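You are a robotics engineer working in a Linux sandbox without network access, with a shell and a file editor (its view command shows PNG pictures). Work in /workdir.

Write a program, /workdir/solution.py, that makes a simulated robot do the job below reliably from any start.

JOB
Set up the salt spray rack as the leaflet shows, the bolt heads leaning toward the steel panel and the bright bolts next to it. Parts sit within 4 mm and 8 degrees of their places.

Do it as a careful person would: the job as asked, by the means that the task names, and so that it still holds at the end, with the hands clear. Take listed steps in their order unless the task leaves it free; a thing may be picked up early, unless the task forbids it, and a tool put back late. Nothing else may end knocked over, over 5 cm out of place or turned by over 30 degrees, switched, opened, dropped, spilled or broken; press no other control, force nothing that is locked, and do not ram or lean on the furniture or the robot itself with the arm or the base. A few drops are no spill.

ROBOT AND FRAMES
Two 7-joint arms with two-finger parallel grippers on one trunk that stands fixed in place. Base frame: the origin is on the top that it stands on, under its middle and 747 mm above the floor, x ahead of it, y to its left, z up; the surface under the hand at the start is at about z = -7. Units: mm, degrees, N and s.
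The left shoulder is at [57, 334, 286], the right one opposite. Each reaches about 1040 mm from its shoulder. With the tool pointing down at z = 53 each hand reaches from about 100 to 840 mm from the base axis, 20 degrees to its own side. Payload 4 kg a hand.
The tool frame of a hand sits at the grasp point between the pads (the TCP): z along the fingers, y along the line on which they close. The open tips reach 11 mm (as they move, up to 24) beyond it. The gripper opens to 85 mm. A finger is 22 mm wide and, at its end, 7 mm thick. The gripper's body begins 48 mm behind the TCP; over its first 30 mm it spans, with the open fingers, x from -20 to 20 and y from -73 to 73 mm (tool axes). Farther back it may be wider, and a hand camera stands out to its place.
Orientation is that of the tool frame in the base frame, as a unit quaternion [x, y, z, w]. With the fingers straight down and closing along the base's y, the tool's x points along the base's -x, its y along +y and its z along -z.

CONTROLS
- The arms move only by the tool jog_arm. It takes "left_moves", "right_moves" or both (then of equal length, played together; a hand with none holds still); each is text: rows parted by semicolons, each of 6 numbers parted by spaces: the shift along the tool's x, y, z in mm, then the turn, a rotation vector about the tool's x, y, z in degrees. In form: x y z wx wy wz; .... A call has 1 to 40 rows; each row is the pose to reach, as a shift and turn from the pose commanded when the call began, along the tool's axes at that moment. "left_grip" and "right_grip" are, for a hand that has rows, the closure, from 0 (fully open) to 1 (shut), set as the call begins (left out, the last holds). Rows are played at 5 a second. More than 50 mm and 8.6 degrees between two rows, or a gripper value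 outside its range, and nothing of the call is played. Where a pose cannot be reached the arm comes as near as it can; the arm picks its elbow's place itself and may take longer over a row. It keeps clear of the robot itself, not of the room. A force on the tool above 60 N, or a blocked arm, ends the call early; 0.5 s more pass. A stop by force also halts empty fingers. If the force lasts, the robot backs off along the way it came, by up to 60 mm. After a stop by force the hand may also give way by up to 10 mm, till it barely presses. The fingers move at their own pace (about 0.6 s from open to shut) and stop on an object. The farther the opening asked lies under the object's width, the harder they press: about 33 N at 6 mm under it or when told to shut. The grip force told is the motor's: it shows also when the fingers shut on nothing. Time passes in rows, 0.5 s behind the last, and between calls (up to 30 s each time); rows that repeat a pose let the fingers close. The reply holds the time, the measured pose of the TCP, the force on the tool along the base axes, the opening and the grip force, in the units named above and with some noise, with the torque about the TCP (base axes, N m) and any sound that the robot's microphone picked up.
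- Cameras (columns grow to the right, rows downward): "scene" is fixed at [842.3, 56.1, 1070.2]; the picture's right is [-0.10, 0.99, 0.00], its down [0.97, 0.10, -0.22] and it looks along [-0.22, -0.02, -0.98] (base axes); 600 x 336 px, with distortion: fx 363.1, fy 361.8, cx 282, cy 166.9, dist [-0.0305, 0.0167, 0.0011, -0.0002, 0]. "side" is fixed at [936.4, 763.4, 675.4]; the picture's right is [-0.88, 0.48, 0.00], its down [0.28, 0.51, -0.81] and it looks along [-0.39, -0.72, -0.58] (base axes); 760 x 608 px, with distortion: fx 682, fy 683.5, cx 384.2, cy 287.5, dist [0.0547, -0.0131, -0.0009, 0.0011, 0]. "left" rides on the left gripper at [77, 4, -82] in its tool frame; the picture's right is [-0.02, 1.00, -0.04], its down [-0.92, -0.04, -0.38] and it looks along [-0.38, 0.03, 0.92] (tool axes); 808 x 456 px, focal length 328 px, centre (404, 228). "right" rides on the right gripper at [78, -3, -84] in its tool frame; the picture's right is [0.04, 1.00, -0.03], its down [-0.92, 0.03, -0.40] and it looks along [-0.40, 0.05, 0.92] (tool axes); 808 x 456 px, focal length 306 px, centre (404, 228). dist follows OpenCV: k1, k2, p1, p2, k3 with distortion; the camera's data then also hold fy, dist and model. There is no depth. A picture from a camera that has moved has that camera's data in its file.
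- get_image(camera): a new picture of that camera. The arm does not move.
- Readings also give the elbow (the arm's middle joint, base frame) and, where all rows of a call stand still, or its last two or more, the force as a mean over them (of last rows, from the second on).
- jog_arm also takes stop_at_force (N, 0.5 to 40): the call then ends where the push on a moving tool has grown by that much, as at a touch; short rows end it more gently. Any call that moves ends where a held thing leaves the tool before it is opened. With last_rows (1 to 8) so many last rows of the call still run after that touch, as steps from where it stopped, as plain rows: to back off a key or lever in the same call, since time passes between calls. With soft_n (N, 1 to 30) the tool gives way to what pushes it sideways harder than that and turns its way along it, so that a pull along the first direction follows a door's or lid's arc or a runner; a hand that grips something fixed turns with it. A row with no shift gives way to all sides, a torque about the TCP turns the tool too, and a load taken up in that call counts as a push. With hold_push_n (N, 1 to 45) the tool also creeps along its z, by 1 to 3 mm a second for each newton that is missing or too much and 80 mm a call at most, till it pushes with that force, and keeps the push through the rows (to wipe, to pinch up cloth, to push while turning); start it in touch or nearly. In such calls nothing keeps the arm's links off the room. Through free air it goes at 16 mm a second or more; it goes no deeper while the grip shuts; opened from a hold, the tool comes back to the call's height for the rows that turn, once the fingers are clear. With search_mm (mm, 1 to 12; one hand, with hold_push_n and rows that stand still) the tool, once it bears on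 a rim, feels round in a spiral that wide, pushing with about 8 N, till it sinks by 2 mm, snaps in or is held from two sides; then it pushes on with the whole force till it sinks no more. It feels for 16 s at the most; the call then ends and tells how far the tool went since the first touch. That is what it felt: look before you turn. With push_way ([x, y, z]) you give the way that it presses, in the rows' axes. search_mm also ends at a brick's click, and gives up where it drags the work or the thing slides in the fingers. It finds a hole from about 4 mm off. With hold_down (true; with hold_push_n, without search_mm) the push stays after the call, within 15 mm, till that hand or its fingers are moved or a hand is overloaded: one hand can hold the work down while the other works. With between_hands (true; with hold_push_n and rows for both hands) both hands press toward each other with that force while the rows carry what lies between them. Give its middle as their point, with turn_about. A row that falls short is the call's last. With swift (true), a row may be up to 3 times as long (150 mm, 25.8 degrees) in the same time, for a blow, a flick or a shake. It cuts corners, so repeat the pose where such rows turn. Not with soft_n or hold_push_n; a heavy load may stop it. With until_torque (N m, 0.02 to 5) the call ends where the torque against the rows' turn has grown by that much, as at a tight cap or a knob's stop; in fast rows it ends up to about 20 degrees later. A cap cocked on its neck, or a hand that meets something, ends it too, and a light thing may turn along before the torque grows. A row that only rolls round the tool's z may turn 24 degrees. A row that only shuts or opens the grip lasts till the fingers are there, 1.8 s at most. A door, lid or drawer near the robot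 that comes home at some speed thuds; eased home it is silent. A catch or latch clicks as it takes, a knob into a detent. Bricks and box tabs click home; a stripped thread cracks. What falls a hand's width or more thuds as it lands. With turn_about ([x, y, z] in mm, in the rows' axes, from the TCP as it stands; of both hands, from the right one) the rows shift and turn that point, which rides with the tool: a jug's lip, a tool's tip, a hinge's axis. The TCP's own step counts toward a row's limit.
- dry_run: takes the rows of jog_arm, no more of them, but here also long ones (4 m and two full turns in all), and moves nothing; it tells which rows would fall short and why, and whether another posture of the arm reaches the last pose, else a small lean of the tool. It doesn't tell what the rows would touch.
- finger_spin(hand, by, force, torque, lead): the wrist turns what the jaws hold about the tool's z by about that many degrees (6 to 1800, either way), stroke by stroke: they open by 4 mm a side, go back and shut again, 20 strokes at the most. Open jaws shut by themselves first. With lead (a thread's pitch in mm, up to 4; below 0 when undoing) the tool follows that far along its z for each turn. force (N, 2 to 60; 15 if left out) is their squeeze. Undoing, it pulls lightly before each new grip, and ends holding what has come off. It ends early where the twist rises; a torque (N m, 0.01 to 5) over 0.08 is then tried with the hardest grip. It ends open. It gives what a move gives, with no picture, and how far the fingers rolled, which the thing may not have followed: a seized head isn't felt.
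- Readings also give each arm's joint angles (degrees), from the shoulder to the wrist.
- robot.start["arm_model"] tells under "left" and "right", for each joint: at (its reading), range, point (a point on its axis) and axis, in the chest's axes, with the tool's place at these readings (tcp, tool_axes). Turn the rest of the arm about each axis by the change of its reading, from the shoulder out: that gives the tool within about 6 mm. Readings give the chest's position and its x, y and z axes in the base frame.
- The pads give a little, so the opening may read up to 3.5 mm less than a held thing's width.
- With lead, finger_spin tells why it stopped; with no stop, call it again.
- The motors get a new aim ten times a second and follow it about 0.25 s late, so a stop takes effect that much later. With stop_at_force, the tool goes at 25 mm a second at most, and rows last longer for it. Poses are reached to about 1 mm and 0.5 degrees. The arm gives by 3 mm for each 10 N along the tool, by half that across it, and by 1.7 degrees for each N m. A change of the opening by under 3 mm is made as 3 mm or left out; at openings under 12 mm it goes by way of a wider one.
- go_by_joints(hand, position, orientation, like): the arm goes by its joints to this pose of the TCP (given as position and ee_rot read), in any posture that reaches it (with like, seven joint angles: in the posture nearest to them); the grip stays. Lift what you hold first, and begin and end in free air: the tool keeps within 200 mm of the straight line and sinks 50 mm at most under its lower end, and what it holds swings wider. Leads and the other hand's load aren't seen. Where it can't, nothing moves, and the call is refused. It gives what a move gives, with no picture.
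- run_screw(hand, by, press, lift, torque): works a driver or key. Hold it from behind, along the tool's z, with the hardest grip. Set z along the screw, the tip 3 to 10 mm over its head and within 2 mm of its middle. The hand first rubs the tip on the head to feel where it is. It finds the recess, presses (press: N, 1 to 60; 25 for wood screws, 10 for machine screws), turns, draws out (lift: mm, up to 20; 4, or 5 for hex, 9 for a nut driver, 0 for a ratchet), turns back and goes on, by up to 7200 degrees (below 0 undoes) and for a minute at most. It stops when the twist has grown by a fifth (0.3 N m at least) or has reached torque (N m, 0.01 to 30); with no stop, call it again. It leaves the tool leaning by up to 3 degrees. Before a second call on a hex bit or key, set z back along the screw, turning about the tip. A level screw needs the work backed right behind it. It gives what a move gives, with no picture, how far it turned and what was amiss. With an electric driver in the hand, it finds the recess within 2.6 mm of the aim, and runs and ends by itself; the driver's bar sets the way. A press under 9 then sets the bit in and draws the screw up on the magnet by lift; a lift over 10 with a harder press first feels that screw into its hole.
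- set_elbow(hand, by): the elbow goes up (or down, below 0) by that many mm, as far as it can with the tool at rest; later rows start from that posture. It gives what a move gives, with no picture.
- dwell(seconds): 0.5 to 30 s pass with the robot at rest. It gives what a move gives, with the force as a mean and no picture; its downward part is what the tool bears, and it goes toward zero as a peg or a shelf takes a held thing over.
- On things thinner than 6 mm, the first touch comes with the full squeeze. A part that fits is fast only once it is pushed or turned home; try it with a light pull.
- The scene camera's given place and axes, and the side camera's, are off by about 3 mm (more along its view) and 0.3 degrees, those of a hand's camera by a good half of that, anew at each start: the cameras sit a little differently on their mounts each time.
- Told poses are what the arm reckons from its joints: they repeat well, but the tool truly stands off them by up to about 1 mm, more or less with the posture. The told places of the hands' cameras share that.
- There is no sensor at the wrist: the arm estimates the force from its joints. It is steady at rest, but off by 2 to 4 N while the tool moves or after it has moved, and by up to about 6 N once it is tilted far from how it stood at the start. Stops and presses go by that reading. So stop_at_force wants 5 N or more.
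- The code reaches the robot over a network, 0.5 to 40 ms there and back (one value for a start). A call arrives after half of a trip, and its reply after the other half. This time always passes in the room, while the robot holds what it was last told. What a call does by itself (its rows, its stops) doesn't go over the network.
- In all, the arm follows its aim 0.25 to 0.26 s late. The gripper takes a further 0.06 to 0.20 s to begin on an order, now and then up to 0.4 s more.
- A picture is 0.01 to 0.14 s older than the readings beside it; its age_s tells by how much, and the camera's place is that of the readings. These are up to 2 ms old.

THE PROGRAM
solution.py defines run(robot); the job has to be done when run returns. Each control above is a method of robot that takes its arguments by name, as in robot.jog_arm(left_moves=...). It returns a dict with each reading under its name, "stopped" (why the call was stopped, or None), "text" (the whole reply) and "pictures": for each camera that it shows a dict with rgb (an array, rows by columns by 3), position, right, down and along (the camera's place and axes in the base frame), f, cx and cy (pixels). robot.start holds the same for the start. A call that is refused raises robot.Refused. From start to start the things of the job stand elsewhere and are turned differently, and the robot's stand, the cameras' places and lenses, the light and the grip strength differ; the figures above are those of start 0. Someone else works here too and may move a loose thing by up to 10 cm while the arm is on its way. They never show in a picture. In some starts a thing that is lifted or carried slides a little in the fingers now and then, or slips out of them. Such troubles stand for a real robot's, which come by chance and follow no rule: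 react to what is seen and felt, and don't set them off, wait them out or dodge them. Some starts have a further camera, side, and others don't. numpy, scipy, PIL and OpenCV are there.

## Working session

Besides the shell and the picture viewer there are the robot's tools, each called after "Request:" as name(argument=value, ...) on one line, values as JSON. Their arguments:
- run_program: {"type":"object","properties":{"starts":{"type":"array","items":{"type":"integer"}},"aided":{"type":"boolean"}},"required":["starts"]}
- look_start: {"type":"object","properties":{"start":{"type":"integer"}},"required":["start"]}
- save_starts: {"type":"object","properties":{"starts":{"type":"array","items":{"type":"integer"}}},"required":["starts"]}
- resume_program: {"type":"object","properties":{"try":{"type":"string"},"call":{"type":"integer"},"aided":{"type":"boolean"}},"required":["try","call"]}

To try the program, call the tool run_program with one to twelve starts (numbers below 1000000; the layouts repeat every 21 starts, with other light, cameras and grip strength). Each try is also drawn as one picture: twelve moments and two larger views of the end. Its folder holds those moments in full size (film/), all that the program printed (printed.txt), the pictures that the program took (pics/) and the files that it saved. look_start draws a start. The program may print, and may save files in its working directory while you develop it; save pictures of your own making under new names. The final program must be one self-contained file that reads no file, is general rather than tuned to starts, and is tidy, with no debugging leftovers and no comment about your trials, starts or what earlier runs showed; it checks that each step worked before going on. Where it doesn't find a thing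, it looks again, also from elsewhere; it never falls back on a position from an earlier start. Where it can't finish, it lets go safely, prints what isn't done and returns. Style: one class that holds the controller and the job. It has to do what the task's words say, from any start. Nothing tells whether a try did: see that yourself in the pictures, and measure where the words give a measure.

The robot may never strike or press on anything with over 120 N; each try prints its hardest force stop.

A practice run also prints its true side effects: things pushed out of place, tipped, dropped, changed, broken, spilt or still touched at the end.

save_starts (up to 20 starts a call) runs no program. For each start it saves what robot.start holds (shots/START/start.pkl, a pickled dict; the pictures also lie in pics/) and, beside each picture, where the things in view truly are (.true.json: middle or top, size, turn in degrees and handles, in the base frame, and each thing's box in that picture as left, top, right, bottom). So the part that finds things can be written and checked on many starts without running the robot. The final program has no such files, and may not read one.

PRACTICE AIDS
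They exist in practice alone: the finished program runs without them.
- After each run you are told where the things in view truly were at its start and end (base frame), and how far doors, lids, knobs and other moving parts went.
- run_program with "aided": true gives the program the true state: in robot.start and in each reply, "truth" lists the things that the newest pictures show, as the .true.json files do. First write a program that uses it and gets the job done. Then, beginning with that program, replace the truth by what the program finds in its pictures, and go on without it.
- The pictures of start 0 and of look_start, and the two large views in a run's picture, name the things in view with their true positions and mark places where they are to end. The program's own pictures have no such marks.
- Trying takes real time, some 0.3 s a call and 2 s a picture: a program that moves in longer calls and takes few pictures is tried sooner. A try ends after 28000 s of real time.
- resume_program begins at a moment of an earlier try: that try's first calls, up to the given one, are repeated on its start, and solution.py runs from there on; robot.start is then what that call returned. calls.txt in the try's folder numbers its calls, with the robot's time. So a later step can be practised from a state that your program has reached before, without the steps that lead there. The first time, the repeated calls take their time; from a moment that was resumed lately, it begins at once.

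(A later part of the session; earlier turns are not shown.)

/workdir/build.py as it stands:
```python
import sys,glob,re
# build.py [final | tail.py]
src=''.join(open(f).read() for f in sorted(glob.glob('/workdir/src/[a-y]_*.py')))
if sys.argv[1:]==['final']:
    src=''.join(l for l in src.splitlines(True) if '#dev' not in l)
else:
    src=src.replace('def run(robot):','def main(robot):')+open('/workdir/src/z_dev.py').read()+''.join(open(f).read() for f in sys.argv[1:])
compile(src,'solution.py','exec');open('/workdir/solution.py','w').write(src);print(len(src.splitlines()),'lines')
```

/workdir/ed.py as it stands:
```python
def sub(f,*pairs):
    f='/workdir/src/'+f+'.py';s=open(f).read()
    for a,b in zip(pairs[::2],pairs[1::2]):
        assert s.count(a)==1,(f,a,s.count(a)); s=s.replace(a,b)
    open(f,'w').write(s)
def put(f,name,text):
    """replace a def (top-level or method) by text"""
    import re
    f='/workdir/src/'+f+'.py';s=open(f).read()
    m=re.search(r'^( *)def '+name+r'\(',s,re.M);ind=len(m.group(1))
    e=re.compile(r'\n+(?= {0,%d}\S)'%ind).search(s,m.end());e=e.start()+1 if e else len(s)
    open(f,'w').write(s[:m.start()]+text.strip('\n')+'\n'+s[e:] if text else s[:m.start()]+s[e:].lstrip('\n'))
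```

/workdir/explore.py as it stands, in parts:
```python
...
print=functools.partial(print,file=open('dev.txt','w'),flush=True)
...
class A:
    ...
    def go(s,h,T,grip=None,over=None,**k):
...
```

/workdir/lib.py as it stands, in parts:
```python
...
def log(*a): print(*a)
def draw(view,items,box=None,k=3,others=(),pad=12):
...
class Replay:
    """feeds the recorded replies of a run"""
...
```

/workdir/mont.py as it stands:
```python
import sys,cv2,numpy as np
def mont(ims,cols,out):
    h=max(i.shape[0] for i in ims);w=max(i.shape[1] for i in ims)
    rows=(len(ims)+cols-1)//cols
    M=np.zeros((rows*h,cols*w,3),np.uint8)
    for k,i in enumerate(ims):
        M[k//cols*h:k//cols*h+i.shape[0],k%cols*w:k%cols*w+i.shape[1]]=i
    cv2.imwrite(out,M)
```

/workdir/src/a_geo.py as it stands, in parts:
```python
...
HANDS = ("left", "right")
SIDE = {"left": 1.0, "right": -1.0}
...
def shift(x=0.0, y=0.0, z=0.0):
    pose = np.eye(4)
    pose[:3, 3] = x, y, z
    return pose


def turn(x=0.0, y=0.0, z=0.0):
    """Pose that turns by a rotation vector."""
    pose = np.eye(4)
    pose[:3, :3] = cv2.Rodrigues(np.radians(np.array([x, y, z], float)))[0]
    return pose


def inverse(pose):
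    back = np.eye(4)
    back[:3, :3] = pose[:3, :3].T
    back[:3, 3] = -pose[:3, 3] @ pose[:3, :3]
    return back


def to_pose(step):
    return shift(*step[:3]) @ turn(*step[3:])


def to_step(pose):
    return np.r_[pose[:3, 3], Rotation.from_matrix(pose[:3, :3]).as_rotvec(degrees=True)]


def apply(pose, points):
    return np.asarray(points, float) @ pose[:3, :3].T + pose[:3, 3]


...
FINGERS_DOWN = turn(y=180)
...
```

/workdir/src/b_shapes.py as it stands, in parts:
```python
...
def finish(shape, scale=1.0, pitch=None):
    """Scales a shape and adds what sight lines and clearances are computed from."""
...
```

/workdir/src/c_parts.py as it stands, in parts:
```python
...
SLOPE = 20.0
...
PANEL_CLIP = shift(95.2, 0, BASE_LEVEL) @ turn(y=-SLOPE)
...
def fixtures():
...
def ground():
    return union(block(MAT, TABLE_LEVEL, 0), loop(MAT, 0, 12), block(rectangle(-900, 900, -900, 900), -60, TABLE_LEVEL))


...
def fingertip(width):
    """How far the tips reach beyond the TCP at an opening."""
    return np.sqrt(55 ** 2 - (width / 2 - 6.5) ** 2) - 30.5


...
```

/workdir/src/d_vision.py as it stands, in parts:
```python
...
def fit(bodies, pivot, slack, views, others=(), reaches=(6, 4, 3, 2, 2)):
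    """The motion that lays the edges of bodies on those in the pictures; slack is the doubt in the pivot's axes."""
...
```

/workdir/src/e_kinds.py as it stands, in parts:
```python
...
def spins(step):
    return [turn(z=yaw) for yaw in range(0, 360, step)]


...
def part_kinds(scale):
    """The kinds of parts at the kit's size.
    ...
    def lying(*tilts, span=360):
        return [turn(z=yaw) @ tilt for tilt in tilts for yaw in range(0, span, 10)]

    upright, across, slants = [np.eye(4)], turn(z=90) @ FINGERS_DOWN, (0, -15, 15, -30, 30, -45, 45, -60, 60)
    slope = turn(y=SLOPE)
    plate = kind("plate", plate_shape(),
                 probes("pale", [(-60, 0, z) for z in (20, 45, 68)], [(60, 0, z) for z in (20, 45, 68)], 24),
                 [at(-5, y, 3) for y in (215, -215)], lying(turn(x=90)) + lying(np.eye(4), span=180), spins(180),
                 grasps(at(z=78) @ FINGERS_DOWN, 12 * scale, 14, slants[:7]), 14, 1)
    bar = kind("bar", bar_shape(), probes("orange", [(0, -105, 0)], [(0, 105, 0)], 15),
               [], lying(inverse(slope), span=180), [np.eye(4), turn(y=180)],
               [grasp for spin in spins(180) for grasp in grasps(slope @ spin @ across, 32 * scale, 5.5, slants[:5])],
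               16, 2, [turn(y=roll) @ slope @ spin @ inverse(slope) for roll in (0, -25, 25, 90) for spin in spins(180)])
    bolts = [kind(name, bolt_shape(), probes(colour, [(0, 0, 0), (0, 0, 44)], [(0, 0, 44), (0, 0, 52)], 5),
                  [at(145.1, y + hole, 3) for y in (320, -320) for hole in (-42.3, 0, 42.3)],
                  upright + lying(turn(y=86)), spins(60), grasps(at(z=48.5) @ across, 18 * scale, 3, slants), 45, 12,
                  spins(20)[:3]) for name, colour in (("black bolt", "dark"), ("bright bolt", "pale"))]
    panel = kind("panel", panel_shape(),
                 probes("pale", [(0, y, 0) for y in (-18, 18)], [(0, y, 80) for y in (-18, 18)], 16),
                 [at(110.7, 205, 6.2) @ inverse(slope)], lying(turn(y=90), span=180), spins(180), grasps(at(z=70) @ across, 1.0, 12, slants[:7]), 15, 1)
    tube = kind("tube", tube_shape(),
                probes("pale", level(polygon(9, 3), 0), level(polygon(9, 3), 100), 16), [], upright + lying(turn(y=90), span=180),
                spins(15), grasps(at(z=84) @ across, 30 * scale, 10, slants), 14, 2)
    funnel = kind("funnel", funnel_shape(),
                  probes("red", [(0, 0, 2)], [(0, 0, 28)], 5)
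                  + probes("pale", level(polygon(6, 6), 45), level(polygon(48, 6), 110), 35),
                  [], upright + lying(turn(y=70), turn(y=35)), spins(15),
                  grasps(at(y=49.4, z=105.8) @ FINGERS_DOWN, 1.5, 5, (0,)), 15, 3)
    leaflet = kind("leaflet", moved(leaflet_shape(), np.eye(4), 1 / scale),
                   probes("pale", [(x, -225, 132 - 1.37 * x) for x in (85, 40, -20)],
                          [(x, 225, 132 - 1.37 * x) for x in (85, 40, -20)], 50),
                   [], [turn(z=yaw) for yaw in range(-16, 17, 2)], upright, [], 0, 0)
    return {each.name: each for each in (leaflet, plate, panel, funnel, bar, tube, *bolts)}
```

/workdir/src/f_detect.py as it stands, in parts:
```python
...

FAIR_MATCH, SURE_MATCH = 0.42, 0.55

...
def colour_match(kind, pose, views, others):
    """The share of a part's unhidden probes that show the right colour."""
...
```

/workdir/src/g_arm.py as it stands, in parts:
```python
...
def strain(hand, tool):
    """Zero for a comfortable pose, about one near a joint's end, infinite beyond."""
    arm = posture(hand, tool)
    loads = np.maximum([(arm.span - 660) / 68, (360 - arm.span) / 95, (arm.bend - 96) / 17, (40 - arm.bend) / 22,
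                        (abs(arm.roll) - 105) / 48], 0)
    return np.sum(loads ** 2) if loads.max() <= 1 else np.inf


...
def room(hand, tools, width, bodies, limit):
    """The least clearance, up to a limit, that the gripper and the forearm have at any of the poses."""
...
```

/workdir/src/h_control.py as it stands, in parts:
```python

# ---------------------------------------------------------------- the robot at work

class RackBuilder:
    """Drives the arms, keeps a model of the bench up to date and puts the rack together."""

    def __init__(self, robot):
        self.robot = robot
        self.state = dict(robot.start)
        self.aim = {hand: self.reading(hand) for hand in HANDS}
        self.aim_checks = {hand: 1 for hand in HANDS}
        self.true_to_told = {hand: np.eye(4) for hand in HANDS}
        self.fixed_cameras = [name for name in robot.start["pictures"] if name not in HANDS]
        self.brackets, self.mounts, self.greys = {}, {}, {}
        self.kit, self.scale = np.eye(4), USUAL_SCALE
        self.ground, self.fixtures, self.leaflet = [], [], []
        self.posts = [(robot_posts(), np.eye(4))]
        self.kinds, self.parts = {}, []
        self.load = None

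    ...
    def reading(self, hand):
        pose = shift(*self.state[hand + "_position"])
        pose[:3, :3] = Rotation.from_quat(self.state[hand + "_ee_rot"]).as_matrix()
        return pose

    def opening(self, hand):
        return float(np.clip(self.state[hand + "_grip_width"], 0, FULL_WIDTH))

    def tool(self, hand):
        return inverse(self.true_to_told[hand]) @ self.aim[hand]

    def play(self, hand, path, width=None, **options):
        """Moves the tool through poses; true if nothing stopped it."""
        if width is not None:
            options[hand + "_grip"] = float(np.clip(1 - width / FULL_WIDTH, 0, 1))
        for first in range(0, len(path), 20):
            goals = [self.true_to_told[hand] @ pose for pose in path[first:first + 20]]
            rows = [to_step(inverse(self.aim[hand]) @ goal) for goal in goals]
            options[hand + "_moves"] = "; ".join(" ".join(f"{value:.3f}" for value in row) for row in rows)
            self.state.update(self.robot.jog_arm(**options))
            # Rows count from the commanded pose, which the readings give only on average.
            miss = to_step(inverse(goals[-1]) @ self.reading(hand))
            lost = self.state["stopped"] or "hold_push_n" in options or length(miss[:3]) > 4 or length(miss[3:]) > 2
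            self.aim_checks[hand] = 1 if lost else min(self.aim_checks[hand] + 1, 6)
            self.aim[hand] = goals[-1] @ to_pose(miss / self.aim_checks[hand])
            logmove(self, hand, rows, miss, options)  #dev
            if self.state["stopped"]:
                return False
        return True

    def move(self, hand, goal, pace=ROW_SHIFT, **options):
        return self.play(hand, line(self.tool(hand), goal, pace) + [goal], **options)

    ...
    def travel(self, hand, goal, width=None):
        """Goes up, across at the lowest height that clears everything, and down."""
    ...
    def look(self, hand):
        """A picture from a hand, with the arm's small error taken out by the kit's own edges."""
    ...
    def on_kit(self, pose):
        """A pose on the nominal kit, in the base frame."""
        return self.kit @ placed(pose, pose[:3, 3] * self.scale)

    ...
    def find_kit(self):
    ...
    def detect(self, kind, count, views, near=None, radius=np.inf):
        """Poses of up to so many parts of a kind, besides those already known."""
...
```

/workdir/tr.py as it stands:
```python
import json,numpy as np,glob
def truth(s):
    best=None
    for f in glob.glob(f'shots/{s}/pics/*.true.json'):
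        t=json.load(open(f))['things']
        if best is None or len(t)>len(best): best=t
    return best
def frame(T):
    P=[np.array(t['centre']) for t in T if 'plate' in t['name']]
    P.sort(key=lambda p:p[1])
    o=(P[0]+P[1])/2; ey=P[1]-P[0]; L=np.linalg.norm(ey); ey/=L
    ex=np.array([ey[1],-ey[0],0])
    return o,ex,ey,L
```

```bash
cd /workdir && python3 - <<'EOF'
from ed import *
sub('f_detect',"0.42, 0.55","0.38, 0.5")
sub('h_control',"            self.aim[hand] = goals[-1] @ to_pose(miss / self.aim_checks[hand])\n",
"""            pressed = "stop_at_force" in options and not lost
            self.aim[hand] = goals[-1] if pressed else goals[-1] @ to_pose(miss / self.aim_checks[hand])
""")
EOF
cat > src/i_handle.py <<'EOF'

    # ------------------------------------------------------------ choosing a grasp

    def effort(self, hand, tool):
        """The arm's strain at a pose and on the way there and away."""
        return max(strain(hand, pose) for pose in (tool, tool @ shift(z=-LOOK_BACK), shift(z=50) @ tool))

    def finger_room(self, hand, tool, width, bodies):
        gap = room(hand, [tool], width + FINGER_PLAY, bodies, 8)
        if gap > 0:
            approach = [tool @ shift(z=-back) for back in (20, 45, LOOK_BACK)]
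            gap = min(gap, room(hand, [tool], width, bodies, 8), room(hand, approach, width + FINGER_PLAY, bodies, 8))
        return gap

    def best_way(self, hand, kind, poses, grasp, bodies, drop=0.0, limit=np.inf):
        """The easiest of some equivalent poses of a part for a grasp, and how far short of it the hand must stay."""
        best = Record(cost=limit, pose=None)
        for cost, pose in sorted(((self.effort(hand, pose @ grasp.tool), pose) for pose in poses), key=lambda way: way[0]):
            if cost >= best.cost:
                break
            short, gap = 0.0, self.finger_room(hand, pose @ grasp.tool, grasp.width, bodies)
            while gap < 1.2 and short + 1.5 - gap <= drop:
                short += 1.5 - gap
                gap = self.finger_room(hand, pose @ shift(z=short) @ grasp.tool, grasp.width, bodies)
            cost += (1 - gap / 8) ** 2 + short / 20
            if gap > 0.3 and cost < best.cost:
                best = Record(cost=cost, pose=pose, short=short)
        return best if best.pose is not None else None

    def plan(self, part, goal):
        """The hand and the grasp that take a part to a pose with the least strain and the most room."""
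        kind, bodies, best = part.kind, self.bodies(without=part), None
        for grasp, hand in product(kind.grasps, HANDS):
            limit = (best.cost if best else np.inf) - grasp.cost - (part.pose[1, 3] * SIDE[hand] < self.kit[1, 3] * SIDE[hand]) * 0.3
            take = self.best_way(hand, kind, [part.pose @ twin for twin in kind.twins], grasp, bodies, 0, limit)
            put = take and self.best_way(hand, kind, [goal @ twin for twin in kind.twins], grasp, bodies, kind.drop,
                                         limit - take.cost)
            if put:
                best = Record(cost=grasp.cost + take.cost + put.cost + (part.pose[1, 3] * SIDE[hand] < self.kit[1, 3] * SIDE[hand]) * 0.3, hand=hand, grasp=grasp, take=take, put=put)
        log('  plan', kind.name, best and (best.hand, np.round([best.cost, best.grasp.cost, best.take.cost, best.put.cost, best.put.short], 2)))  #dev
        return best

    # ------------------------------------------------------------ taking and seating

    def follow(self, part, views):
        """Refines a part's pose from close views; false if it isn't where it was."""
        kind, others = part.kind, self.bodies(without=part)
        found = fit([(kind.shape, part.pose)], shift(*apply(part.pose, kind.middle)), (2, 2, 0.7, 1.5, 1.5, 6), views,
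                    others, (7, 5, 3, 2, 2))
        colour = colour_match(kind, found.pose, views, others)
        log('   follow', kind.name, found.step, found.match, found.hits, found.counts, colour)  #dev
        if found.hits[-1] < FAIR_MATCH * found.counts[-1] or colour < 0.3:
            return False
        part.pose = found.pose
        return True

    def pick(self, part, plan):
        """Looks at a part twice on the way in, grips it and draws it out of wherever it stands."""
        hand, grasp, views = plan.hand, plan.grasp, []
        part.pose = plan.take.pose
        self.travel(hand, part.pose @ grasp.tool @ shift(z=-LOOK_BACK), grasp.width + FINGER_PLAY)
        for back in (LOOK_BACK, LOOK_CLOSE):
            self.move(hand, part.pose @ grasp.tool @ shift(z=-back))
            views.append(self.look(hand))
            if not self.follow(part, views):
                return False
        if not self.move(hand, part.pose @ grasp.tool, stop_at_force=8):
            self.move(hand, self.tool(hand) @ shift(z=-LOOK_BACK))
            return False
        off = to_step(inverse(self.reading(hand)) @ self.true_to_told[hand] @ part.pose @ grasp.tool)
        self.play(hand, [self.tool(hand)] * 3, grasp.width - 10)
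        grip = to_pose(off * (1, 0, 1, 0, 1, 0)) @ inverse(grasp.tool)
        self.load = Record(hand=hand, part=part, grip=grip, width=grasp.width)
        log('   gripped', grasp.width, self.opening(hand), off)  #dev
        way_out = part.pose[:3, 2] if part.kind.name == "panel" else Z
        if abs(self.opening(hand) - grasp.width) < 5 and self.move(hand, shift(*28 * way_out) @ self.tool(hand), 6):
            return True
        self.release(hand)
        return False

    def release(self, hand):
        self.play(hand, [self.tool(hand)] * 3, self.load.width + FINGER_PLAY)
        self.load = None
        self.move(hand, self.tool(hand) @ shift(z=-60), 12)

    def check_grip(self):
        """Measures how the part sits in the fingers; false if it is not there."""
        load = self.load
        view = self.look(load.hand)
        pads = view.carrier @ shift(z=fingertip(load.width) - 8)
        body, others = [(load.part.kind.shape, view.carrier @ load.grip)], self.bodies()
        found = fit(body, pads, (0.4, 0.3, 0.4, 0.4, 1, 0.4), [view], others, (4, 3, 2, 2))
        slid = fit(body, pads, (4, 0.5, 4, 1, 8, 1), [view], others, (14, 10, 7, 5, 3, 2, 2))
        log('   grip', found.step, found.match, found.counts, '| slid', slid.step, slid.match)  #dev
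        if slid.match > found.match + 0.06:
            found = slid
        load.grip = inverse(view.carrier) @ found.pose
        return found.match > 0.3

    def height_over(self, goal):
        """How far the held part is from a pose, along that pose's axis."""
        hand = self.load.hand
        return (inverse(goal) @ inverse(self.true_to_told[hand]) @ self.reading(hand) @ self.load.grip)[2, 3]

    def seat(self, put):
        """Carries the held part over its seat, lowers it in by touch and lets it go."""
        load, goal = self.load, put.pose
        hand, kind = load.hand, load.part.kind

        def over(height):
            return goal @ shift(z=height) @ inverse(load.grip)

        self.travel(hand, over(kind.entry + 25))
        for height in (25, 7):
            self.move(hand, over(kind.entry + height))
            self.check_grip()
        self.move(hand, over(put.short), 2, stop_at_force=6)
        log('   down', self.height_over(goal), 'entry', kind.entry, 'short', put.short)  #dev
        if self.height_over(goal) > put.short + 2:
            way = [float(value) for value in -goal[:3, 2] @ self.tool(hand)[:3, :3]]
            self.play(hand, [self.tool(hand)] * 2, hold_push_n=10, search_mm=3, push_way=way)
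            log('   searched', self.height_over(goal))  #dev
        load.part.pose = goal
        self.release(hand)

    def seat_pose(self, name, place):
        """Where a part belongs; place counts along the kit's y, for bars along its x."""
        if name.endswith("bolt"):
            bar = self.seated["bar", 1 if name == "bright bolt" else -1]
            return bar.pose @ turn(y=SLOPE) @ shift(0, 48 * place * self.scale, -38 * self.scale)
        if name == "funnel":
            return self.seated["tube", place].pose @ shift(z=84.8 * self.scale)
        return self.on_kit({"plate": shift(0, 85 * place, 4), "bar": shift(30 * place, 0, 82.8),
                            "panel": PANEL_CLIP @ shift(z=6), "tube": shift(0, 126.5 * place, 4)}[name])
EOF
python3 - <<'EOF'
from ed import *
sub('h_control',"the robot at work\n\n","the robot at work\n\nFINGER_PLAY = 12.0\nLOOK_BACK, LOOK_CLOSE = 85.0, 35.0\n\n\n","self.kinds, self.parts = {}, []","self.kinds, self.parts, self.seated = {}, [], {}")
EOF
cat > x_first.py <<'EOF'
def main(robot):
    b = RackBuilder(robot); V = b.find_kit(); b.leaflet = []; b.kinds = part_kinds(b.scale)
    for n, c in zip(b.kinds, (1,2,1,2,2,2,3,3)):
        b.parts += [Record(kind=b.kinds[n], pose=p) for p in b.detect(b.kinds[n], c, V, *((b.on_kit(shift(-250))[:3,3],220) if n=='leaflet' else ()))]
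    for n, places in (('plate',(1,-1)),('bar',(-1,1)),('black bolt',(1,0,-1)),('bright bolt',(1,0,-1)),('panel',(0,)),('tube',(1,-1)),('funnel',(1,-1))):
        for place, part in zip(places, sorted([p for p in b.parts if p.kind.name == n], key=lambda p: -p.pose[1,3])):
            log('==', n, place, robot.count); goal = b.seat_pose(n, place); plan = b.plan(part, goal)
            b.seated[n, place] = part
            if plan and b.pick(part, plan):
                b.seat(plan.put); b.follow(part, [b.look(plan.hand)]); log('   RESULT', to_step(inverse(plan.put.pose) @ part.pose))
EOF
cat > t6.py <<'EOF'
from lib import *
import lib
for st in map(int,sys.argv[1:]):
    b=RackBuilder(Replay(f'007_start{st}'));b.kit,b.scale,V,P=pickle.load(open(f'/tmp/sv{st}.pkl','rb'));b.kinds=part_kinds(b.scale);lib.log=lambda*a:0
    b.parts=[Record(kind=b.kinds[p.kind.name],pose=p.pose) for p in P];b.ground=[(finish(ground(),b.scale),b.kit)];b.fixtures=[(finish(fixtures(),b.scale),b.kit)];o=[];t=time.time()
    for n, places in (('plate',(1,-1)),('bar',(-1,1)),('black bolt',(1,0,-1)),('bright bolt',(1,0,-1)),('panel',(0,)),('tube',(1,-1)),('funnel',(1,-1))):
        o.append('|'+n[:3])
        for place, part in zip(places, sorted([p for p in b.parts if p.kind.name == n], key=lambda p: -p.pose[1,3])):
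            goal=b.seat_pose(n,place);p=b.plan(part,goal);b.seated[n,place]=part;part.pose=goal
            o.append(f'{p.hand[0]}{p.cost:.1f}/{p.grasp.cost**.5*40:.0f}' if p else 'NONE')
    print(st,*o,round(time.time()-t))
EOF
python3 t6.py 0 2 10 13 15 18 20; python3 build.py x_first.py
```

```text
1193 linesTraceback (most recent call last):
  File "/workdir/t6.py", line 1, in <module>
    from lib import *
  File "/workdir/lib.py", line 3, in <module>
    for _f in sorted(glob.glob('/workdir/src/[a-y]_*.py')): exec(compile(open(_f).read(),_f,'exec'))
                                                                 ~~~~~~~^^^^^^^^^^^^^^^^^^^^^^^^^^^
  File "/workdir/src/i_handle.py", line 4
    def effort(self, hand, tool):
IndentationError: unexpected indent
```

```bash
cd /workdir && python3 - <<'EOF'
s=open('lib.py').read()
s=s.replace("for _f in sorted(glob.glob('/workdir/src/[a-y]_*.py')): exec(compile(open(_f).read(),_f,'exec'))","_s=''.join(open(_f).read() for _f in sorted(glob.glob('/workdir/src/[a-y]_*.py')));open('/tmp/all.py','w').write(_s);exec(compile(_s,'/tmp/all.py','exec'))")
open('lib.py','w').write(s)
EOF
python3 t6.py 0 2 10 13 15 18 20; wc -l src/*
```

```text
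0 |pla l0.1/0 r0.0/0 |bar NONE NONE |bla l0.7/0 r1.0/15 r0.8/0 |bri l0.7/0 l0.8/0 r1.0/15 |pan l1.0/15 |tub l0.0/0 r0.0/0 |fun NONE r0.0/0 4
2 |pla l0.1/0 r0.0/0 |bar l0.4/0 l0.6/0 |bla l2.8/45 r1.0/15 r1.1/15 |bri r1.2/0 r1.0/0 r1.0/15 |pan l0.7/0 |tub r0.4/15 r0.0/0 |fun r0.3/0 r0.0/0 4
10 |pla l0.0/0 r0.0/0 |bar l0.5/0 NONE |bla l0.7/0 r0.7/0 r0.7/0 |bri l0.7/0 l0.7/0 r1.0/0 |pan l1.0/15 |tub NONE r0.0/0 |fun l0.0/0 r0.0/0 4
13 |pla l0.0/0 r0.0/0 |bar l0.5/0 r0.8/0 |bla l1.4/0 r1.3/15 r1.0/15 |bri l1.0/15 l1.0/15 r1.0/15 |pan l0.9/0 |tub NONE r0.1/15 |fun NONE r0.0/0 5
15 |pla l0.0/0 l0.3/0 |bar NONE NONE |bla l1.0/15 l0.7/0 r1.0/15 |bri l0.7/0 l1.0/0 l1.0/0 |pan r1.3/15 |tub l0.0/0 l0.3/0 |fun l0.0/0 l0.5/0 5
18 |pla l0.0/0 r0.0/0 |bar l0.4/0 NONE |bla NONE l0.7/0 r0.7/0 |bri l0.7/0 r1.0/15 r0.9/0 |pan l0.8/15 |tub l0.0/0 r0.0/0 |fun l0.0/0 r0.0/0 4
20 |pla l0.2/0 r0.0/0 |bar l0.4/0 NONE |bla l1.5/15 l0.9/0 r1.0/15 |bri l1.2/15 r1.0/15 r1.5/15 |pan l0.8/0 |tub l0.1/15 r0.0/0 |fun l0.0/0 r0.0/0 4
   85 src/a_geo.py
  152 src/b_shapes.py
  125 src/c_parts.py
  193 src/d_vision.py
   67 src/e_kinds.py
   93 src/f_detect.py
   66 src/g_arm.py
  230 src/h_control.py
  134 src/i_handle.py
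   38 src/z_dev.py
 1183 total
```

```bash
cd /workdir && python3 - <<'EOF'
from ed import *
put('e_kinds','grasps','''
def grasps(spot, width, depths, pitches, cost=0.0):
    """Tool poses on a part. At no pitch the tool lies along the spot's axes, with its tips a depth past it."""
    return [Record(tool=spot @ turn(y=pitch) @ shift(z=depth - fingertip(width)), width=width,
                   cost=cost + (pitch / 40) ** 2 + 0.4 * rank) for pitch in pitches for rank, depth in enumerate(depths)]
''')
sub('e_kinds',"12 * scale, 14, slants[:7]","12 * scale, [14], slants[:7]","32 * scale, 5.5, slants[:5]","32 * scale, [5, 2.5, 0], slants[:5]",
"grasps(at(z=48.5) @ across, 18 * scale, 3, slants), 45, 12,","\n                  grasps(at(z=48.5) @ across, 18 * scale, [3], slants)\n                  + grasps(at(z=48.5) @ FINGERS_DOWN, 20.6 * scale, [3, 1.5], (-50, 50, -65, 65), 1), 45, 12,",
"1.0, 12, slants[:7]","1.0, [12], slants[:7]","30 * scale, 10, slants","30 * scale, [10, 4], slants","1.5, 5, (0,))","1.5, [5], [0])\n                  + [grasp for spin in spins(180) for grasp in grasps(at(z=21) @ turn(y=65) @ spin @ FINGERS_DOWN,\n                                                                      33.6 * scale, [8, 4], (-10, 0, 10), 1)]")
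EOF
python3 t6.py 0 10 13 15 18 20;python3 build.py x_first.py
```

```text
0 |pla l0.1/0 r0.0/0 |bar l1.7/29 NONE |bla l0.7/0 r1.0/15 r0.8/0 |bri l0.7/0 l0.8/0 r1.0/15 |pan l1.0/15 |tub l0.0/0 r0.0/0 |fun l2.4/41 r0.0/0 7
10 |pla l0.0/0 r0.0/0 |bar l0.4/0 NONE |bla l0.7/0 r0.7/0 r0.7/0 |bri l0.7/0 l0.7/0 r1.0/0 |pan l1.0/15 |tub NONE r0.0/0 |fun l0.0/0 r0.0/0 5
13 |pla l0.0/0 r0.0/0 |bar l0.4/0 r0.7/0 |bla l1.4/0 r1.3/15 r1.0/15 |bri l1.0/15 l1.0/15 r1.0/15 |pan l0.9/0 |tub NONE r0.1/15 |fun l2.6/41 r0.0/0 8
15 |pla l0.0/0 l0.3/0 |bar NONE r1.0/25 |bla l1.0/15 l0.7/0 r1.0/15 |bri l0.7/0 l1.0/0 l1.0/0 |pan r1.3/15 |tub l0.0/0 l0.3/0 |fun l0.0/0 l0.5/0 6
18 |pla l0.0/0 r0.0/0 |bar l0.4/0 l2.2/29 |bla NONE l0.7/0 r0.7/0 |bri l0.7/0 r1.0/15 r0.9/0 |pan l0.8/15 |tub l0.0/0 r0.0/0 |fun l0.0/0 r0.0/0 5
20 |pla l0.2/0 r0.0/0 |bar l0.3/0 r2.3/29 |bla l1.5/15 l0.9/0 r1.0/15 |bri l1.2/15 r1.0/15 r1.5/15 |pan l0.8/0 |tub l0.1/15 r0.0/0 |fun l0.0/0 r0.0/0 5
1197 lines
```

Request:
run_program(starts=[8])

```text
start 8: the program ran to its end; ended at 423 s after 265 calls; force stops 0; side effects: none; picture: runs/008_start8/film.png
truly, at the start (base frame, mm): notched side plate middle [438.0, -180.0, 54.0], turned 84.0 degrees; sloping specimen bar middle [617.0, -98.0, 24.0], turned 84.0 degrees; bright specimen bolt middle [678.0, 296.0, 34.0], turned 129.0 degrees; bright specimen bolt middle [577.0, -299.0, 37.0], turned -77.0 degrees; bright specimen bolt middle [629.0, -212.0, 34.0], turned -152.0 degrees; fog measuring tube middle [529.0, -204.0, 57.0], turned 36.0 degrees; fog funnel middle [453.0, -346.0, 60.0], turned 97.0 degrees; notched side plate middle [482.0, 247.0, 54.0], turned 84.0 degrees; sloping specimen bar middle [641.0, 131.0, 24.0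], turned 84.0 degrees; black specimen bolt middle [534.0, -330.0, 34.0], turned -80.0 degrees; black specimen bolt middle [713.0, 326.0, 34.0], turned -18.0 degrees; black specimen bolt middle [680.0, 379.0, 34.0], turned 142.0 degrees; fog measuring tube middle [644.0, 491.0, 49.0], turned -60.0 degrees; fog funnel middle [462.0, 421.0, 60.0], turned -114.0 degrees; steel reference panel middle [581.0, 227.0, 52.0], turned 84.0 degrees; spray rack base middle [484.0, 31.0, 28.0], turned 84.0 degrees
truly, at the end (base frame, mm): notched side plate middle [456.0, -51.0, 55.0], turned 84.0 degrees; sloping specimen bar middle [494.0, 30.0, 90.0], turned 84.0 degrees; bright specimen bolt middle [496.0, 78.0, 79.0], turned -126.0 degrees; bright specimen bolt middle [486.0, -18.0, 79.0], turned -5.0 degrees; bright specimen bolt middle [629.0, -212.0, 34.0], turned -152.0 degrees; fog measuring tube middle [529.0, -204.0, 57.0], turned 36.0 degrees; fog funnel middle [513.0, -379.0, 34.0], turned 13.0 degrees; notched side plate middle [474.0, 118.0, 55.0], turned 84.0 degrees; sloping specimen bar middle [435.0, 38.0, 90.0], turned 84.0 degrees; black specimen bolt middle [427.0, -10.0, 79.0], turned 54.0 degrees; black specimen bolt middle [432.0, 38.0, 79.0], turned 54.0 degrees; black specimen bolt middle [437.0, 86.0, 79.0], turned -125.0 degrees; fog measuring tube middle [477.0, 160.0, 61.0], turned -57.0 degrees; fog funnel middle [460.0, 421.0, 60.0], turned -114.0 degrees; steel reference panel middle [543.0, 27.0, 70.0], turned 84.0 degrees; orange cloth middle [362.0, 616.0, 17.0], its own corners [[260.0, 546.0, 20.0], [316.0, 631.0, 3.0], [457.0, 638.0, 0.0], [329.0, 579.0, 41.0]], 23% lying open
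```

```bash
cd /workdir && grep -E "==|follow|grip|down|search|RESULT|STOP|SHORT|calls" runs/008_start8/dev.txt | sed -E 's/ +/ /g; s/\[ /[/g; s/ \]/]/g' | awk '/follow/{n++} !/follow/ || $(NF-3)<0.55 || /\[[0-9]+\] \[/ && $(NF-3)<0.55' | grep -vE "follow.*\[[0-9]+ [0-9]+\] \[" | sed -E 's/(gripped [^ ]+ [^ ]+).*/\1/' | cut -c1-170
```

```text
== plate 1 20
 gripped 11.953 12.0
 grip [0.58 -0.03 0.16 0.35 0.09 -0.24] 0.768 [163] | slid [0.63 -0.03 0.13 0.37 0.11 -0.25] 0.772
 grip [0.01 0.01 0. 0.01 -0.04 0.03] 0.827 [163] | slid [0.01 0.01 0.01 0.01 -0.04 0.03] 0.826
 down -0.043 entry 13.945 short 0.0
 RESULT [-0.59 -0.29 0.66 -0.05 0.44 -0.14]
== plate -1 37
 gripped 11.953 12.0
 grip [0.83 0.79 0.14 0.58 -0.08 0.13] 0.705 [117] | slid [1.21 0.76 0.02 0.86 0.59 0.07] 0.762
 grip [0.29 0.02 -0.03 0.05 0.59 -0.03] 0.793 [116] | slid [0.39 0.01 -0.17 0.14 0.68 -0.05] 0.82
 down -0.051 entry 13.945 short 0.0
 RESULT [-0.41 -0.39 -0.51 -0.03 0.01 0.2]
== bar -1 55
 gripped 31.875 32.0
 grip [0.58 0.2 -0.02 0.11 -0.21 -0.16] 0.69 [153] | slid [0.5 0.23 1.52 0. 0.02 -0.23] 0.781
 grip [0.05 -0.03 -0.07 -0.02 -0.05 0.01] 0.769 [155] | slid [0.07 -0.03 -0.11 -0.06 -0.08 -0.01] 0.769
 down -0.253 entry 15.938 short 0.0
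 RESULT [0.05 0.79 -0.12 -0.14 0.49 -0.07]
== bar 1 73
 gripped 31.875 32.0
 grip [0.26 0.76 0.31 -0.08 0.18 0.08] 0.829 [141] | slid [0.2 0.8 0.54 -0.29 0.32 0.] 0.87
 grip [-0.01 0.04 0.1 -0.02 0.08 -0.03] 0.849 [141] | slid [-0.11 0.05 0.23 -0.08 0.25 -0.05] 0.863
 #88 r n13 d [-5.4 8. 20.7] miss [5.2 -7.1 -18.1 -0.1 -0. 0.1] F [0.7, 0.7, -0.3] w 32.0 j6 74/69 j7 69/54 sw -5 sp 613 {'stop_at_force': 6} STOP stopped in row 5 (right 
 down 20.08 entry 15.938 short 0.0
 #89 r n2 d [0. 0. -0.] miss [-1.2 2.9 8.6 -0.2 -3.5 0.9] F [0.3, -1.0, 1.8] w 32.0 j6 75/72 j7 66/51 sw -6 sp 622 {'hold_push_n': 10, 'search_mm': 3} STOP stopped in row
 searched 10.651
 RESULT [-0.28 -0.08 -0.54 -0.2 -0.26 -0.11]
== black bolt 1 92
 gripped 17.93 18.0
 grip [0.39 -0.17 0.34 0.29 0.06 -0.01] 0.508 [54] | slid [-0. 0.11 2.14 0.63 -0.61 -0.06] 0.667
 grip [0.11 0.09 0.02 0.03 -0.01 -0.01] 0.695 [54] | slid [0.69 0.11 -0.65 0.1 -0.33 -0.03] 0.702
 down 0.561 entry 44.824 short 1.012
 RESULT [0.14 -0.78 -0.15 -0.73 -0.41 -1.1]
== black bolt 0 112
 gripped 17.93 18.0
 grip [0.33 -0.01 0.32 0.08 0.01 -0.] 0.534 [53] | slid [-0.89 0.22 2.68 0.27 0.14 -0.12] 0.678
 grip [-0.01 0.03 0. -0.02 0.15 -0.03] 0.667 [55] | slid [-0.38 0.05 0.38 -0.01 0.39 -0.14] 0.633
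 down 1.105 entry 44.824 short 1.012
 RESULT [0.17 -1.21 -0.01 -0.72 -0.62 -1.57]
== black bolt -1 130
 gripped 17.93 18.0
 grip [0.35 0.39 0.22 -0.14 0.24 0.02] 0.758 [57] | slid [1.06 0.55 -0.47 0.07 -0.35 0.03] 0.806
 grip [0.07 0.17 0.03 0.18 -0.47 -0.04] 0.758 [57] | slid [0.52 0.4 -0.48 0.53 -0.85 -0.04] 0.746
 down 3.834 entry 44.824 short 3.757
 RESULT [-1.35 1.26 0.36 0.6 0.43 -1.27]
== bright bolt 1 150
 follow bright bolt [0.36 0.99 -0.29 1.88 -1.33 -0.4] 0.547 [41] [70] 0.9
 gripped 17.93 18.0
 grip [0.74 0.35 0.41 -0.56 1.23 -0.01] 0.5 [55] | slid [2.32 0.21 -1.36 -1. 0.58 -0.14] 0.644
 grip [-0. -0.06 -0.06 0.07 -0.17 0.] 0.712 [54] | slid [0.43 -0.11 -0.68 0.05 -0.35 0.] 0.746
 down 2.777 entry 44.824 short 1.012
 RESULT [-0.46 0.66 -0.2 -0.12 -0.25 -0.46]
== bright bolt 0 170
 #171 l n20 d [9.3 -489. -74.1] miss [464.2 -67.9 18.9 -8.4 -21.6 -102.8] F [0.5, 1.1, -1.1] w 30.0 j6 117/118 j7 -54/-56 sw 12 sp 711 SHORT {'left hand out of reach, app
== bright bolt -1 177
 #178 l n17 d [51.5 -463.9 50.8] miss [464.2 -67. 15.6 -8.4 -21.6 -102.8] F [1.3, 2.1, -0.6] w 30.0 j6 117/118 j7 -54/-56 sw 12 sp 712 SHORT {'left hand out of reach, app
 gripped 17.93 18.4
 #187 l n17 d [53.2 -463.1 53.6] miss [462.9 -67.4 12.8 -8.1 -21. -102.9] F [1.7, 1.5, 0.1] w 30.0 j6 117/118 j7 -54/-56 sw 12 sp 711 SHORT {'left hand out of reach, appr
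 grip [0.59 -0.19 0.38 0.47 -0.11 -0.02] 0.322 [54] | slid [1.53 0.38 0.41 1.32 -5.29 0.09] 0.684
 grip [0.06 0.17 -0.01 0.25 0.06 0.05] 0.695 [54] | slid [0.58 0.43 -0.68 0.64 -0.14 0.23] 0.712
 #193 r n20 d [-3.5 -1.2 38.8] miss [1.4 0. -12.8 0.2 -0.1 -0.1] F [1.1, 0.6, 1.7] w 18.0 j6 81/77 j7 9/-12 sw -18 sp 623 {'stop_at_force': 6} SHORT {'right hand out of r
 #194 r n7 d [-2.4 -0.3 24.5] miss [2.4 0.5 -24.8 0.3 0. -0.1] F [0.9, 0.8, 1.8] w 18.0 j6 81/77 j7 9/-12 sw -18 sp 623 {'stop_at_force': 6} SHORT {'right hand out of rea
 down 25.912 entry 44.824 short 1.012
 #195 r n2 d [0. -0. 0.] miss [0.1 0.1 0.1 -0. -0. -0.] F [1.0, 0.8, 1.7] w 18.0 j6 81/77 j7 9/-12 sw -18 sp 623 {'hold_push_n': 10, 'search_mm': 3} {'left_mean force': [
 searched 25.852
 follow bright bolt [0.86 -0.66 -0.32 0.43 -0.33 0.95] 0.52 [26] [45] 1.0
 RESULT [-1. -0.7 0.01 -0.3 0.05 1.05]
== panel 0 198
 gripped 1.0 1.6
 grip [0.09 0.57 -0.03 0.03 0.06 0.46] 0.724 [24] | slid [3.62 0.15 0.04 1.06 -14.72 0.03] 0.424
 grip [0.01 0.06 -0. -0.04 0.03 0.06] 0.724 [24] | slid [1.57 -0.11 0.7 1.1 -18.61 -0.44] 0.5
 #214 l n13 d [5.9 0. 21.4] miss [-2.3 -0. -10.7 -0. -0.1 0.1] F [-0.3, -0.4, 1.2] w 1.6 j6 58/58 j7 12/13 sw 17 sp 536 {'stop_at_force': 6} STOP stopped in row 9 (left h
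 down 10.965 entry 14.941 short 0.0
 #215 l n2 d [-0. 0. -0.] miss [-0.4 1. 12.2 0.3 0.8 0.2] F [0.7, -0.7, 2.3] w 1.6 j6 55/55 j7 12/13 sw 17 sp 530 {'hold_push_n': 10, 'search_mm': 3} STOP stopped in row 
 searched -0.747
 RESULT [3.47 1.05 -0.41 -0.22 -2.49 0.51]
== tube 1 218
 gripped 29.883 29.6
 grip [0.06 0.19 -0.2 0.28 0.36 -0.] 0.738 [98] | slid [0.89 0.23 0.45 0.36 -0.41 -0.] 0.885
 grip [-0.02 0.01 -0.03 0.04 -0.19 0.] 0.853 [90] | slid [-0.02 0.02 -0.05 0.05 -0.22 0.] 0.833
 down 0.298 entry 13.945 short 0.0
 RESULT [-0.38 2.02 0.23 0.82 -0.03 -0.02]
== tube -1 235
== funnel 1 239
 gripped 1.5 7.2
== funnel -1 248
 gripped 1.5 4.8
 grip [-0.18 -0.25 -0.03 -0.02 -0.16 -0.15] 0.186 [92] | slid [6.32 1.71 -5.65 1.2 -15.92 0.28] 0.329
 grip [-0.07 0.29 0.02 0.15 -0.04 0.02] 0.412 [75] | slid [0.11 0.67 -1.59 0.77 -1.34 0.4] 0.538
 down 0.107 entry 14.941 short 0.0
 follow funnel [-0.87 -1.61 0.01 0.59 -0.29 -0.02] 0.108 [10] [88] 0.248
 RESULT [0. 0. 0. 0. 0. 0.]
calls 265 real 602.636 in robot 583.398
```

View /workdir/runs/008_start8/film.png

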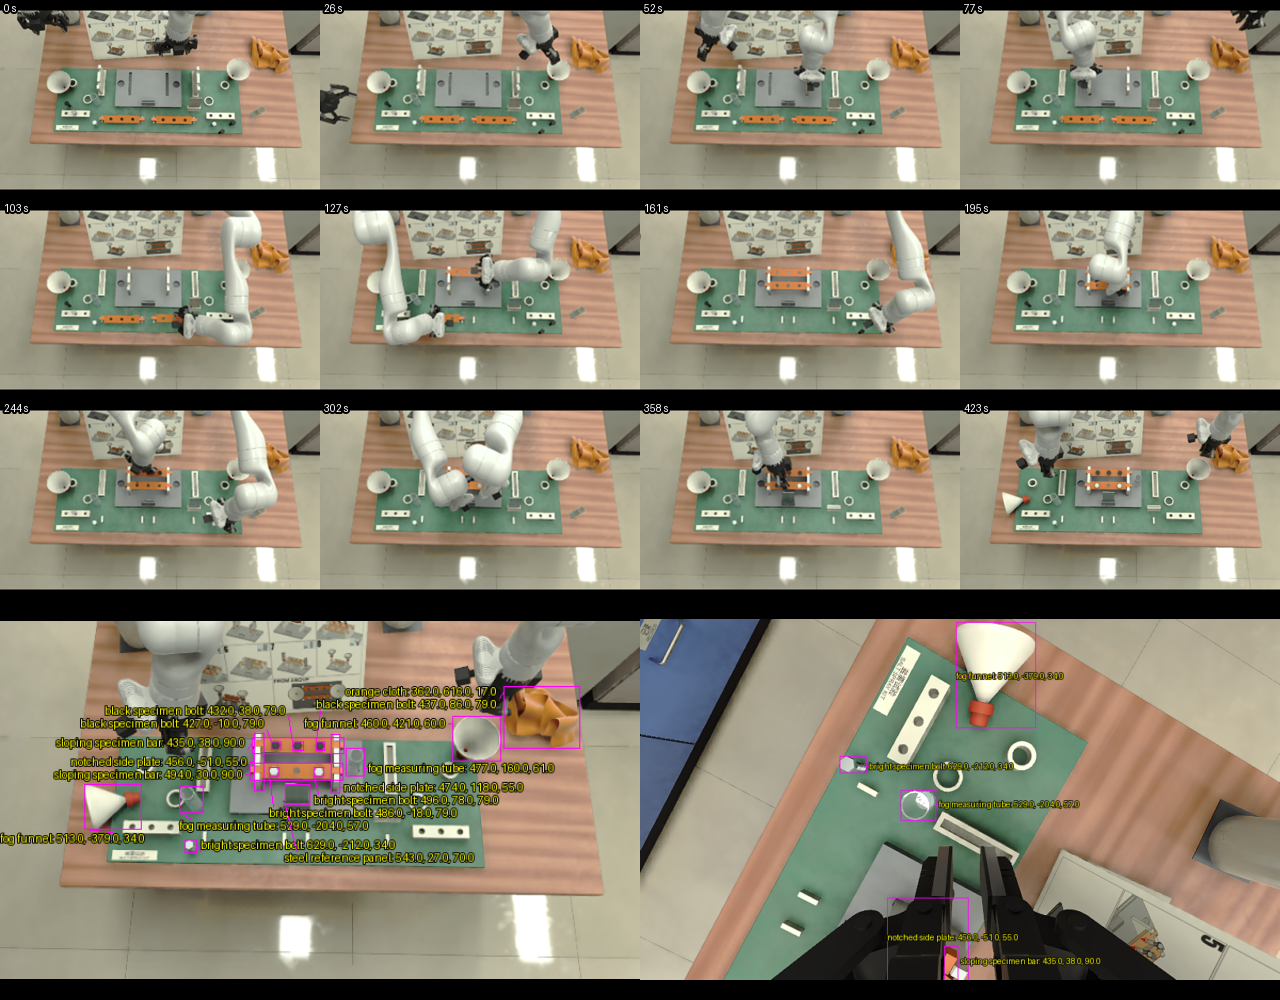

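```bash
cd /workdir
ls runs/008_start8/film | tr '\n' ' '; grep -E "#(88|89|171|214|215) " runs/008_start8/dev.txt | sed -E 's/.*(STOP|SHORT)//' | cut -c1-420; sed -n '/== tube -1/,/== funnel 1/p' runs/008_start8/dev.txt | grep -E "follow|look"; grep ' look ' runs/008_start8/dev.txt | awk 'NR%9==0' | cut -c1-90; cat > t7.py <<'EOF'
from lib import *
r=Replay('008_start8');fs=sorted(glob.glob(r.dir+'/film/*'));im=cv2.imread(fs[0]);print(im.shape)
n=[k for k in r.file if k>235]
print(n)
h,w=im.shape[:2];c=im[int(h*.22):int(h*.62),int(w*.55):int(w*.9)]
mont([cv2.resize(c,(640,400),interpolation=cv2.INTER_CUBIC)]+[cv2.resize(cv2.imread(r.file[k]),(640,361)) for k in (n[0],n[2],n[-2])],2,'v/a.png')
EOF
python3 t7.py
```

```text
00_0s.png 01_26s.png 02_52s.png 03_77s.png 04_103s.png 05_127s.png 06_161s.png 07_195s.png 08_244s.png 09_302s.png 10_358s.png 11_423s.png  stopped in row 5 (right hand): the force on the tool changed by as much as was asked; the commanded pose now lies on the row's line, as far along as the tool got  {'stopped in row 5 (right hand)': "the force on the tool changed by as much as was asked; the commanded pose now lies on the row's line, as far along as the tool got"}
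 stopped in row 2 (right hand): it sank and bears again, or is held from two sides; the commanded pose is now the measured one  {'left_mean force': [0.92, -0.07, -1.31], 'right_mean force': [-0.22, 0.9, 6.83], 'the right tool went since the first touch': [-0.3, 0.7, -8.1], 'stopped in row 2 (right hand)': 'it sank and bears again, or is held from two sides; the commanded pose is now the measured one'}
 {'left hand out of reach, approached as far as the arm can': 'row 4 (row 4: joint 6 at its end (1 is at the shoulder); short by 19.0 mm and 0.0 degrees)'}
 stopped in row 9 (left hand): the force on the tool changed by as much as was asked; the commanded pose now lies on the row's line, as far along as the tool got  {'stopped in row 9 (left hand)': "the force on the tool changed by as much as was asked; the commanded pose now lies on the row's line, as far along as the tool got"}
 stopped in row 2 (left hand): it sank and bears again, or is held from two sides; the commanded pose is now the measured one  {'left_mean force': [-2.42, -0.07, 6.51], 'right_mean force': [0.83, 0.1, 1.62], 'the left tool went since the first touch': [3.2, 3.1, -11.4], 'stopped in row 2 (left hand)': 'it sank and bears again, or is held from two sides; the commanded pose is now the measured one'}
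   look right 239 [-0.35  2.67  1.32 -0.07  0.01  0.01] [522] [584]
   follow tube [ 0.2  -0.24 -0.4   0.15  0.22 -0.02] 0.813 [126] [150] 0.294
   look right 18 [ 1.45 -1.51  0.84  0.05  0.02 -0.01] [260] [420]
   look right 49 [-1.71  1.6   0.36 -0.02 -0.04 -0.08] [367] [499]
   look right 78 [ 0.79  0.03  0.66 -0.01  0.01 -0.01] [259] [305]
   look left 115 [ 0.55 -0.38 -0.11 -0.   -0.   -0.03] [465] [571]
   look right 150 [ 1.59 -0.74  1.68  0.03  0.02 -0.03] [528] [568]
   look right 183 [ 0.15  1.35  0.63 -0.02 -0.    0.04] [266] [304]
   look left 221 [-0.47 -0.55  0.19  0.01 -0.01 -0.02] [123] [133]
   look right 253 [ 0.38  2.52  1.55 -0.11 -0.01  0.01] [254] [266]
(400, 640, 3)
[239, 242, 244, 251, 253, 259, 261, 265]
```

View /workdir/v/a.png

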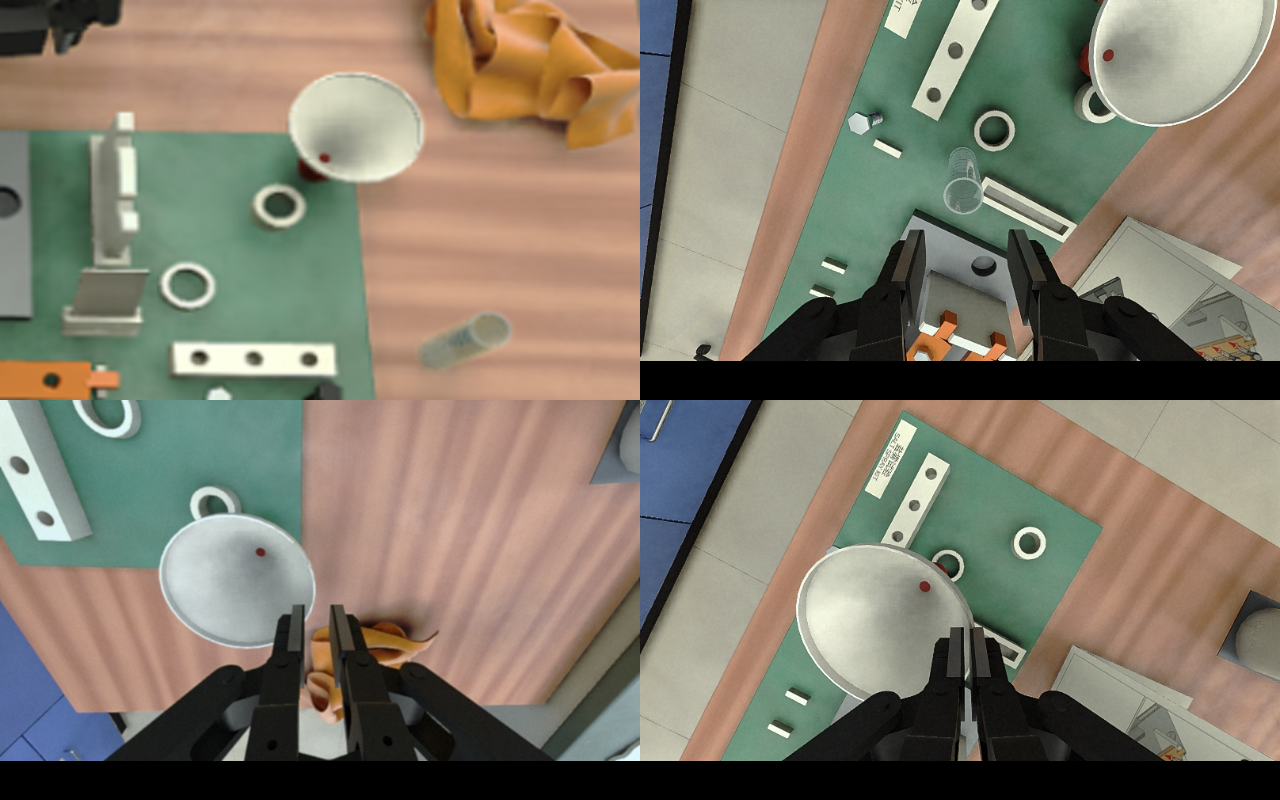

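```bash
cd /workdir && cat > t8.py <<'EOF'
from lib import *
import lib
exec(open('x_first.py').read());lib.log=log=lambda*a:0;lib.logmove=lambda*a:0
old=RackBuilder.check_grip;S=[]
def cg(s):
    L=s.look;box=[]
    s.look=lambda h:(box.append(L(h)),box[-1])[1]
    g=s.load.grip;old(s);del s.look
    S.append((s.load.part.kind,g,box[0],s.bodies(),s.load.width))
RackBuilder.check_grip=cg
r=Replay('008_start8')
try: main(r)
except End as e: print(e)
pickle.dump(S,open('/tmp/grips.pkl','wb'))
ims=[]
k,g,v,O,w=S[-2];pads=v.carrier@shift(z=fingertip(w)-3)
F=[fit([(k.shape,pads@turn(z=a)@inverse(pads)@v.carrier@g)],pads,(4,3,3,8,8,10),[v],O,(14,10,7,5,3,2,2)) for a in(-15,0,15)]
for f in F: print(f.match,f.step,(inverse(v.carrier)@f.pose)[:3,2:].T.ravel(),g[:3,3])
ims.append(draw(v,[(k.shape,max(F,key=lambda f:f.match).pose)],None,400,O))
for i in (0,4,8,14,18,20):
    k,g,v,O,w=S[i];v.raw=cv2.imread(r.file[v.number])[...,::-1];ims.append(draw(v,[(k.shape,v.carrier@g)],None,400,O,25))
mont(ims,4,'v/a.png')
EOF
python3 t8.py
```

```text
0.2413793103448276 [-0.91 -1.52  6.28 -3.64  0.89 -0.33] [ -0.01  -0.07  -1.   -13.67 -41.93 133.7 ] [ -1.46 -49.21 124.43]
0.5662650602409639 [  0.69   1.96   1.62   6.86 -14.23   3.15] [  0.25   0.13  -0.96 -22.3  -59.78 116.3 ] [ -1.46 -49.21 124.43]
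0.3111111111111111 [-1.44  0.61  3.5   2.48  1.16 -5.85] [ -0.01   0.05  -1.     6.79 -52.72 125.53] [ -1.46 -49.21 124.43]
```

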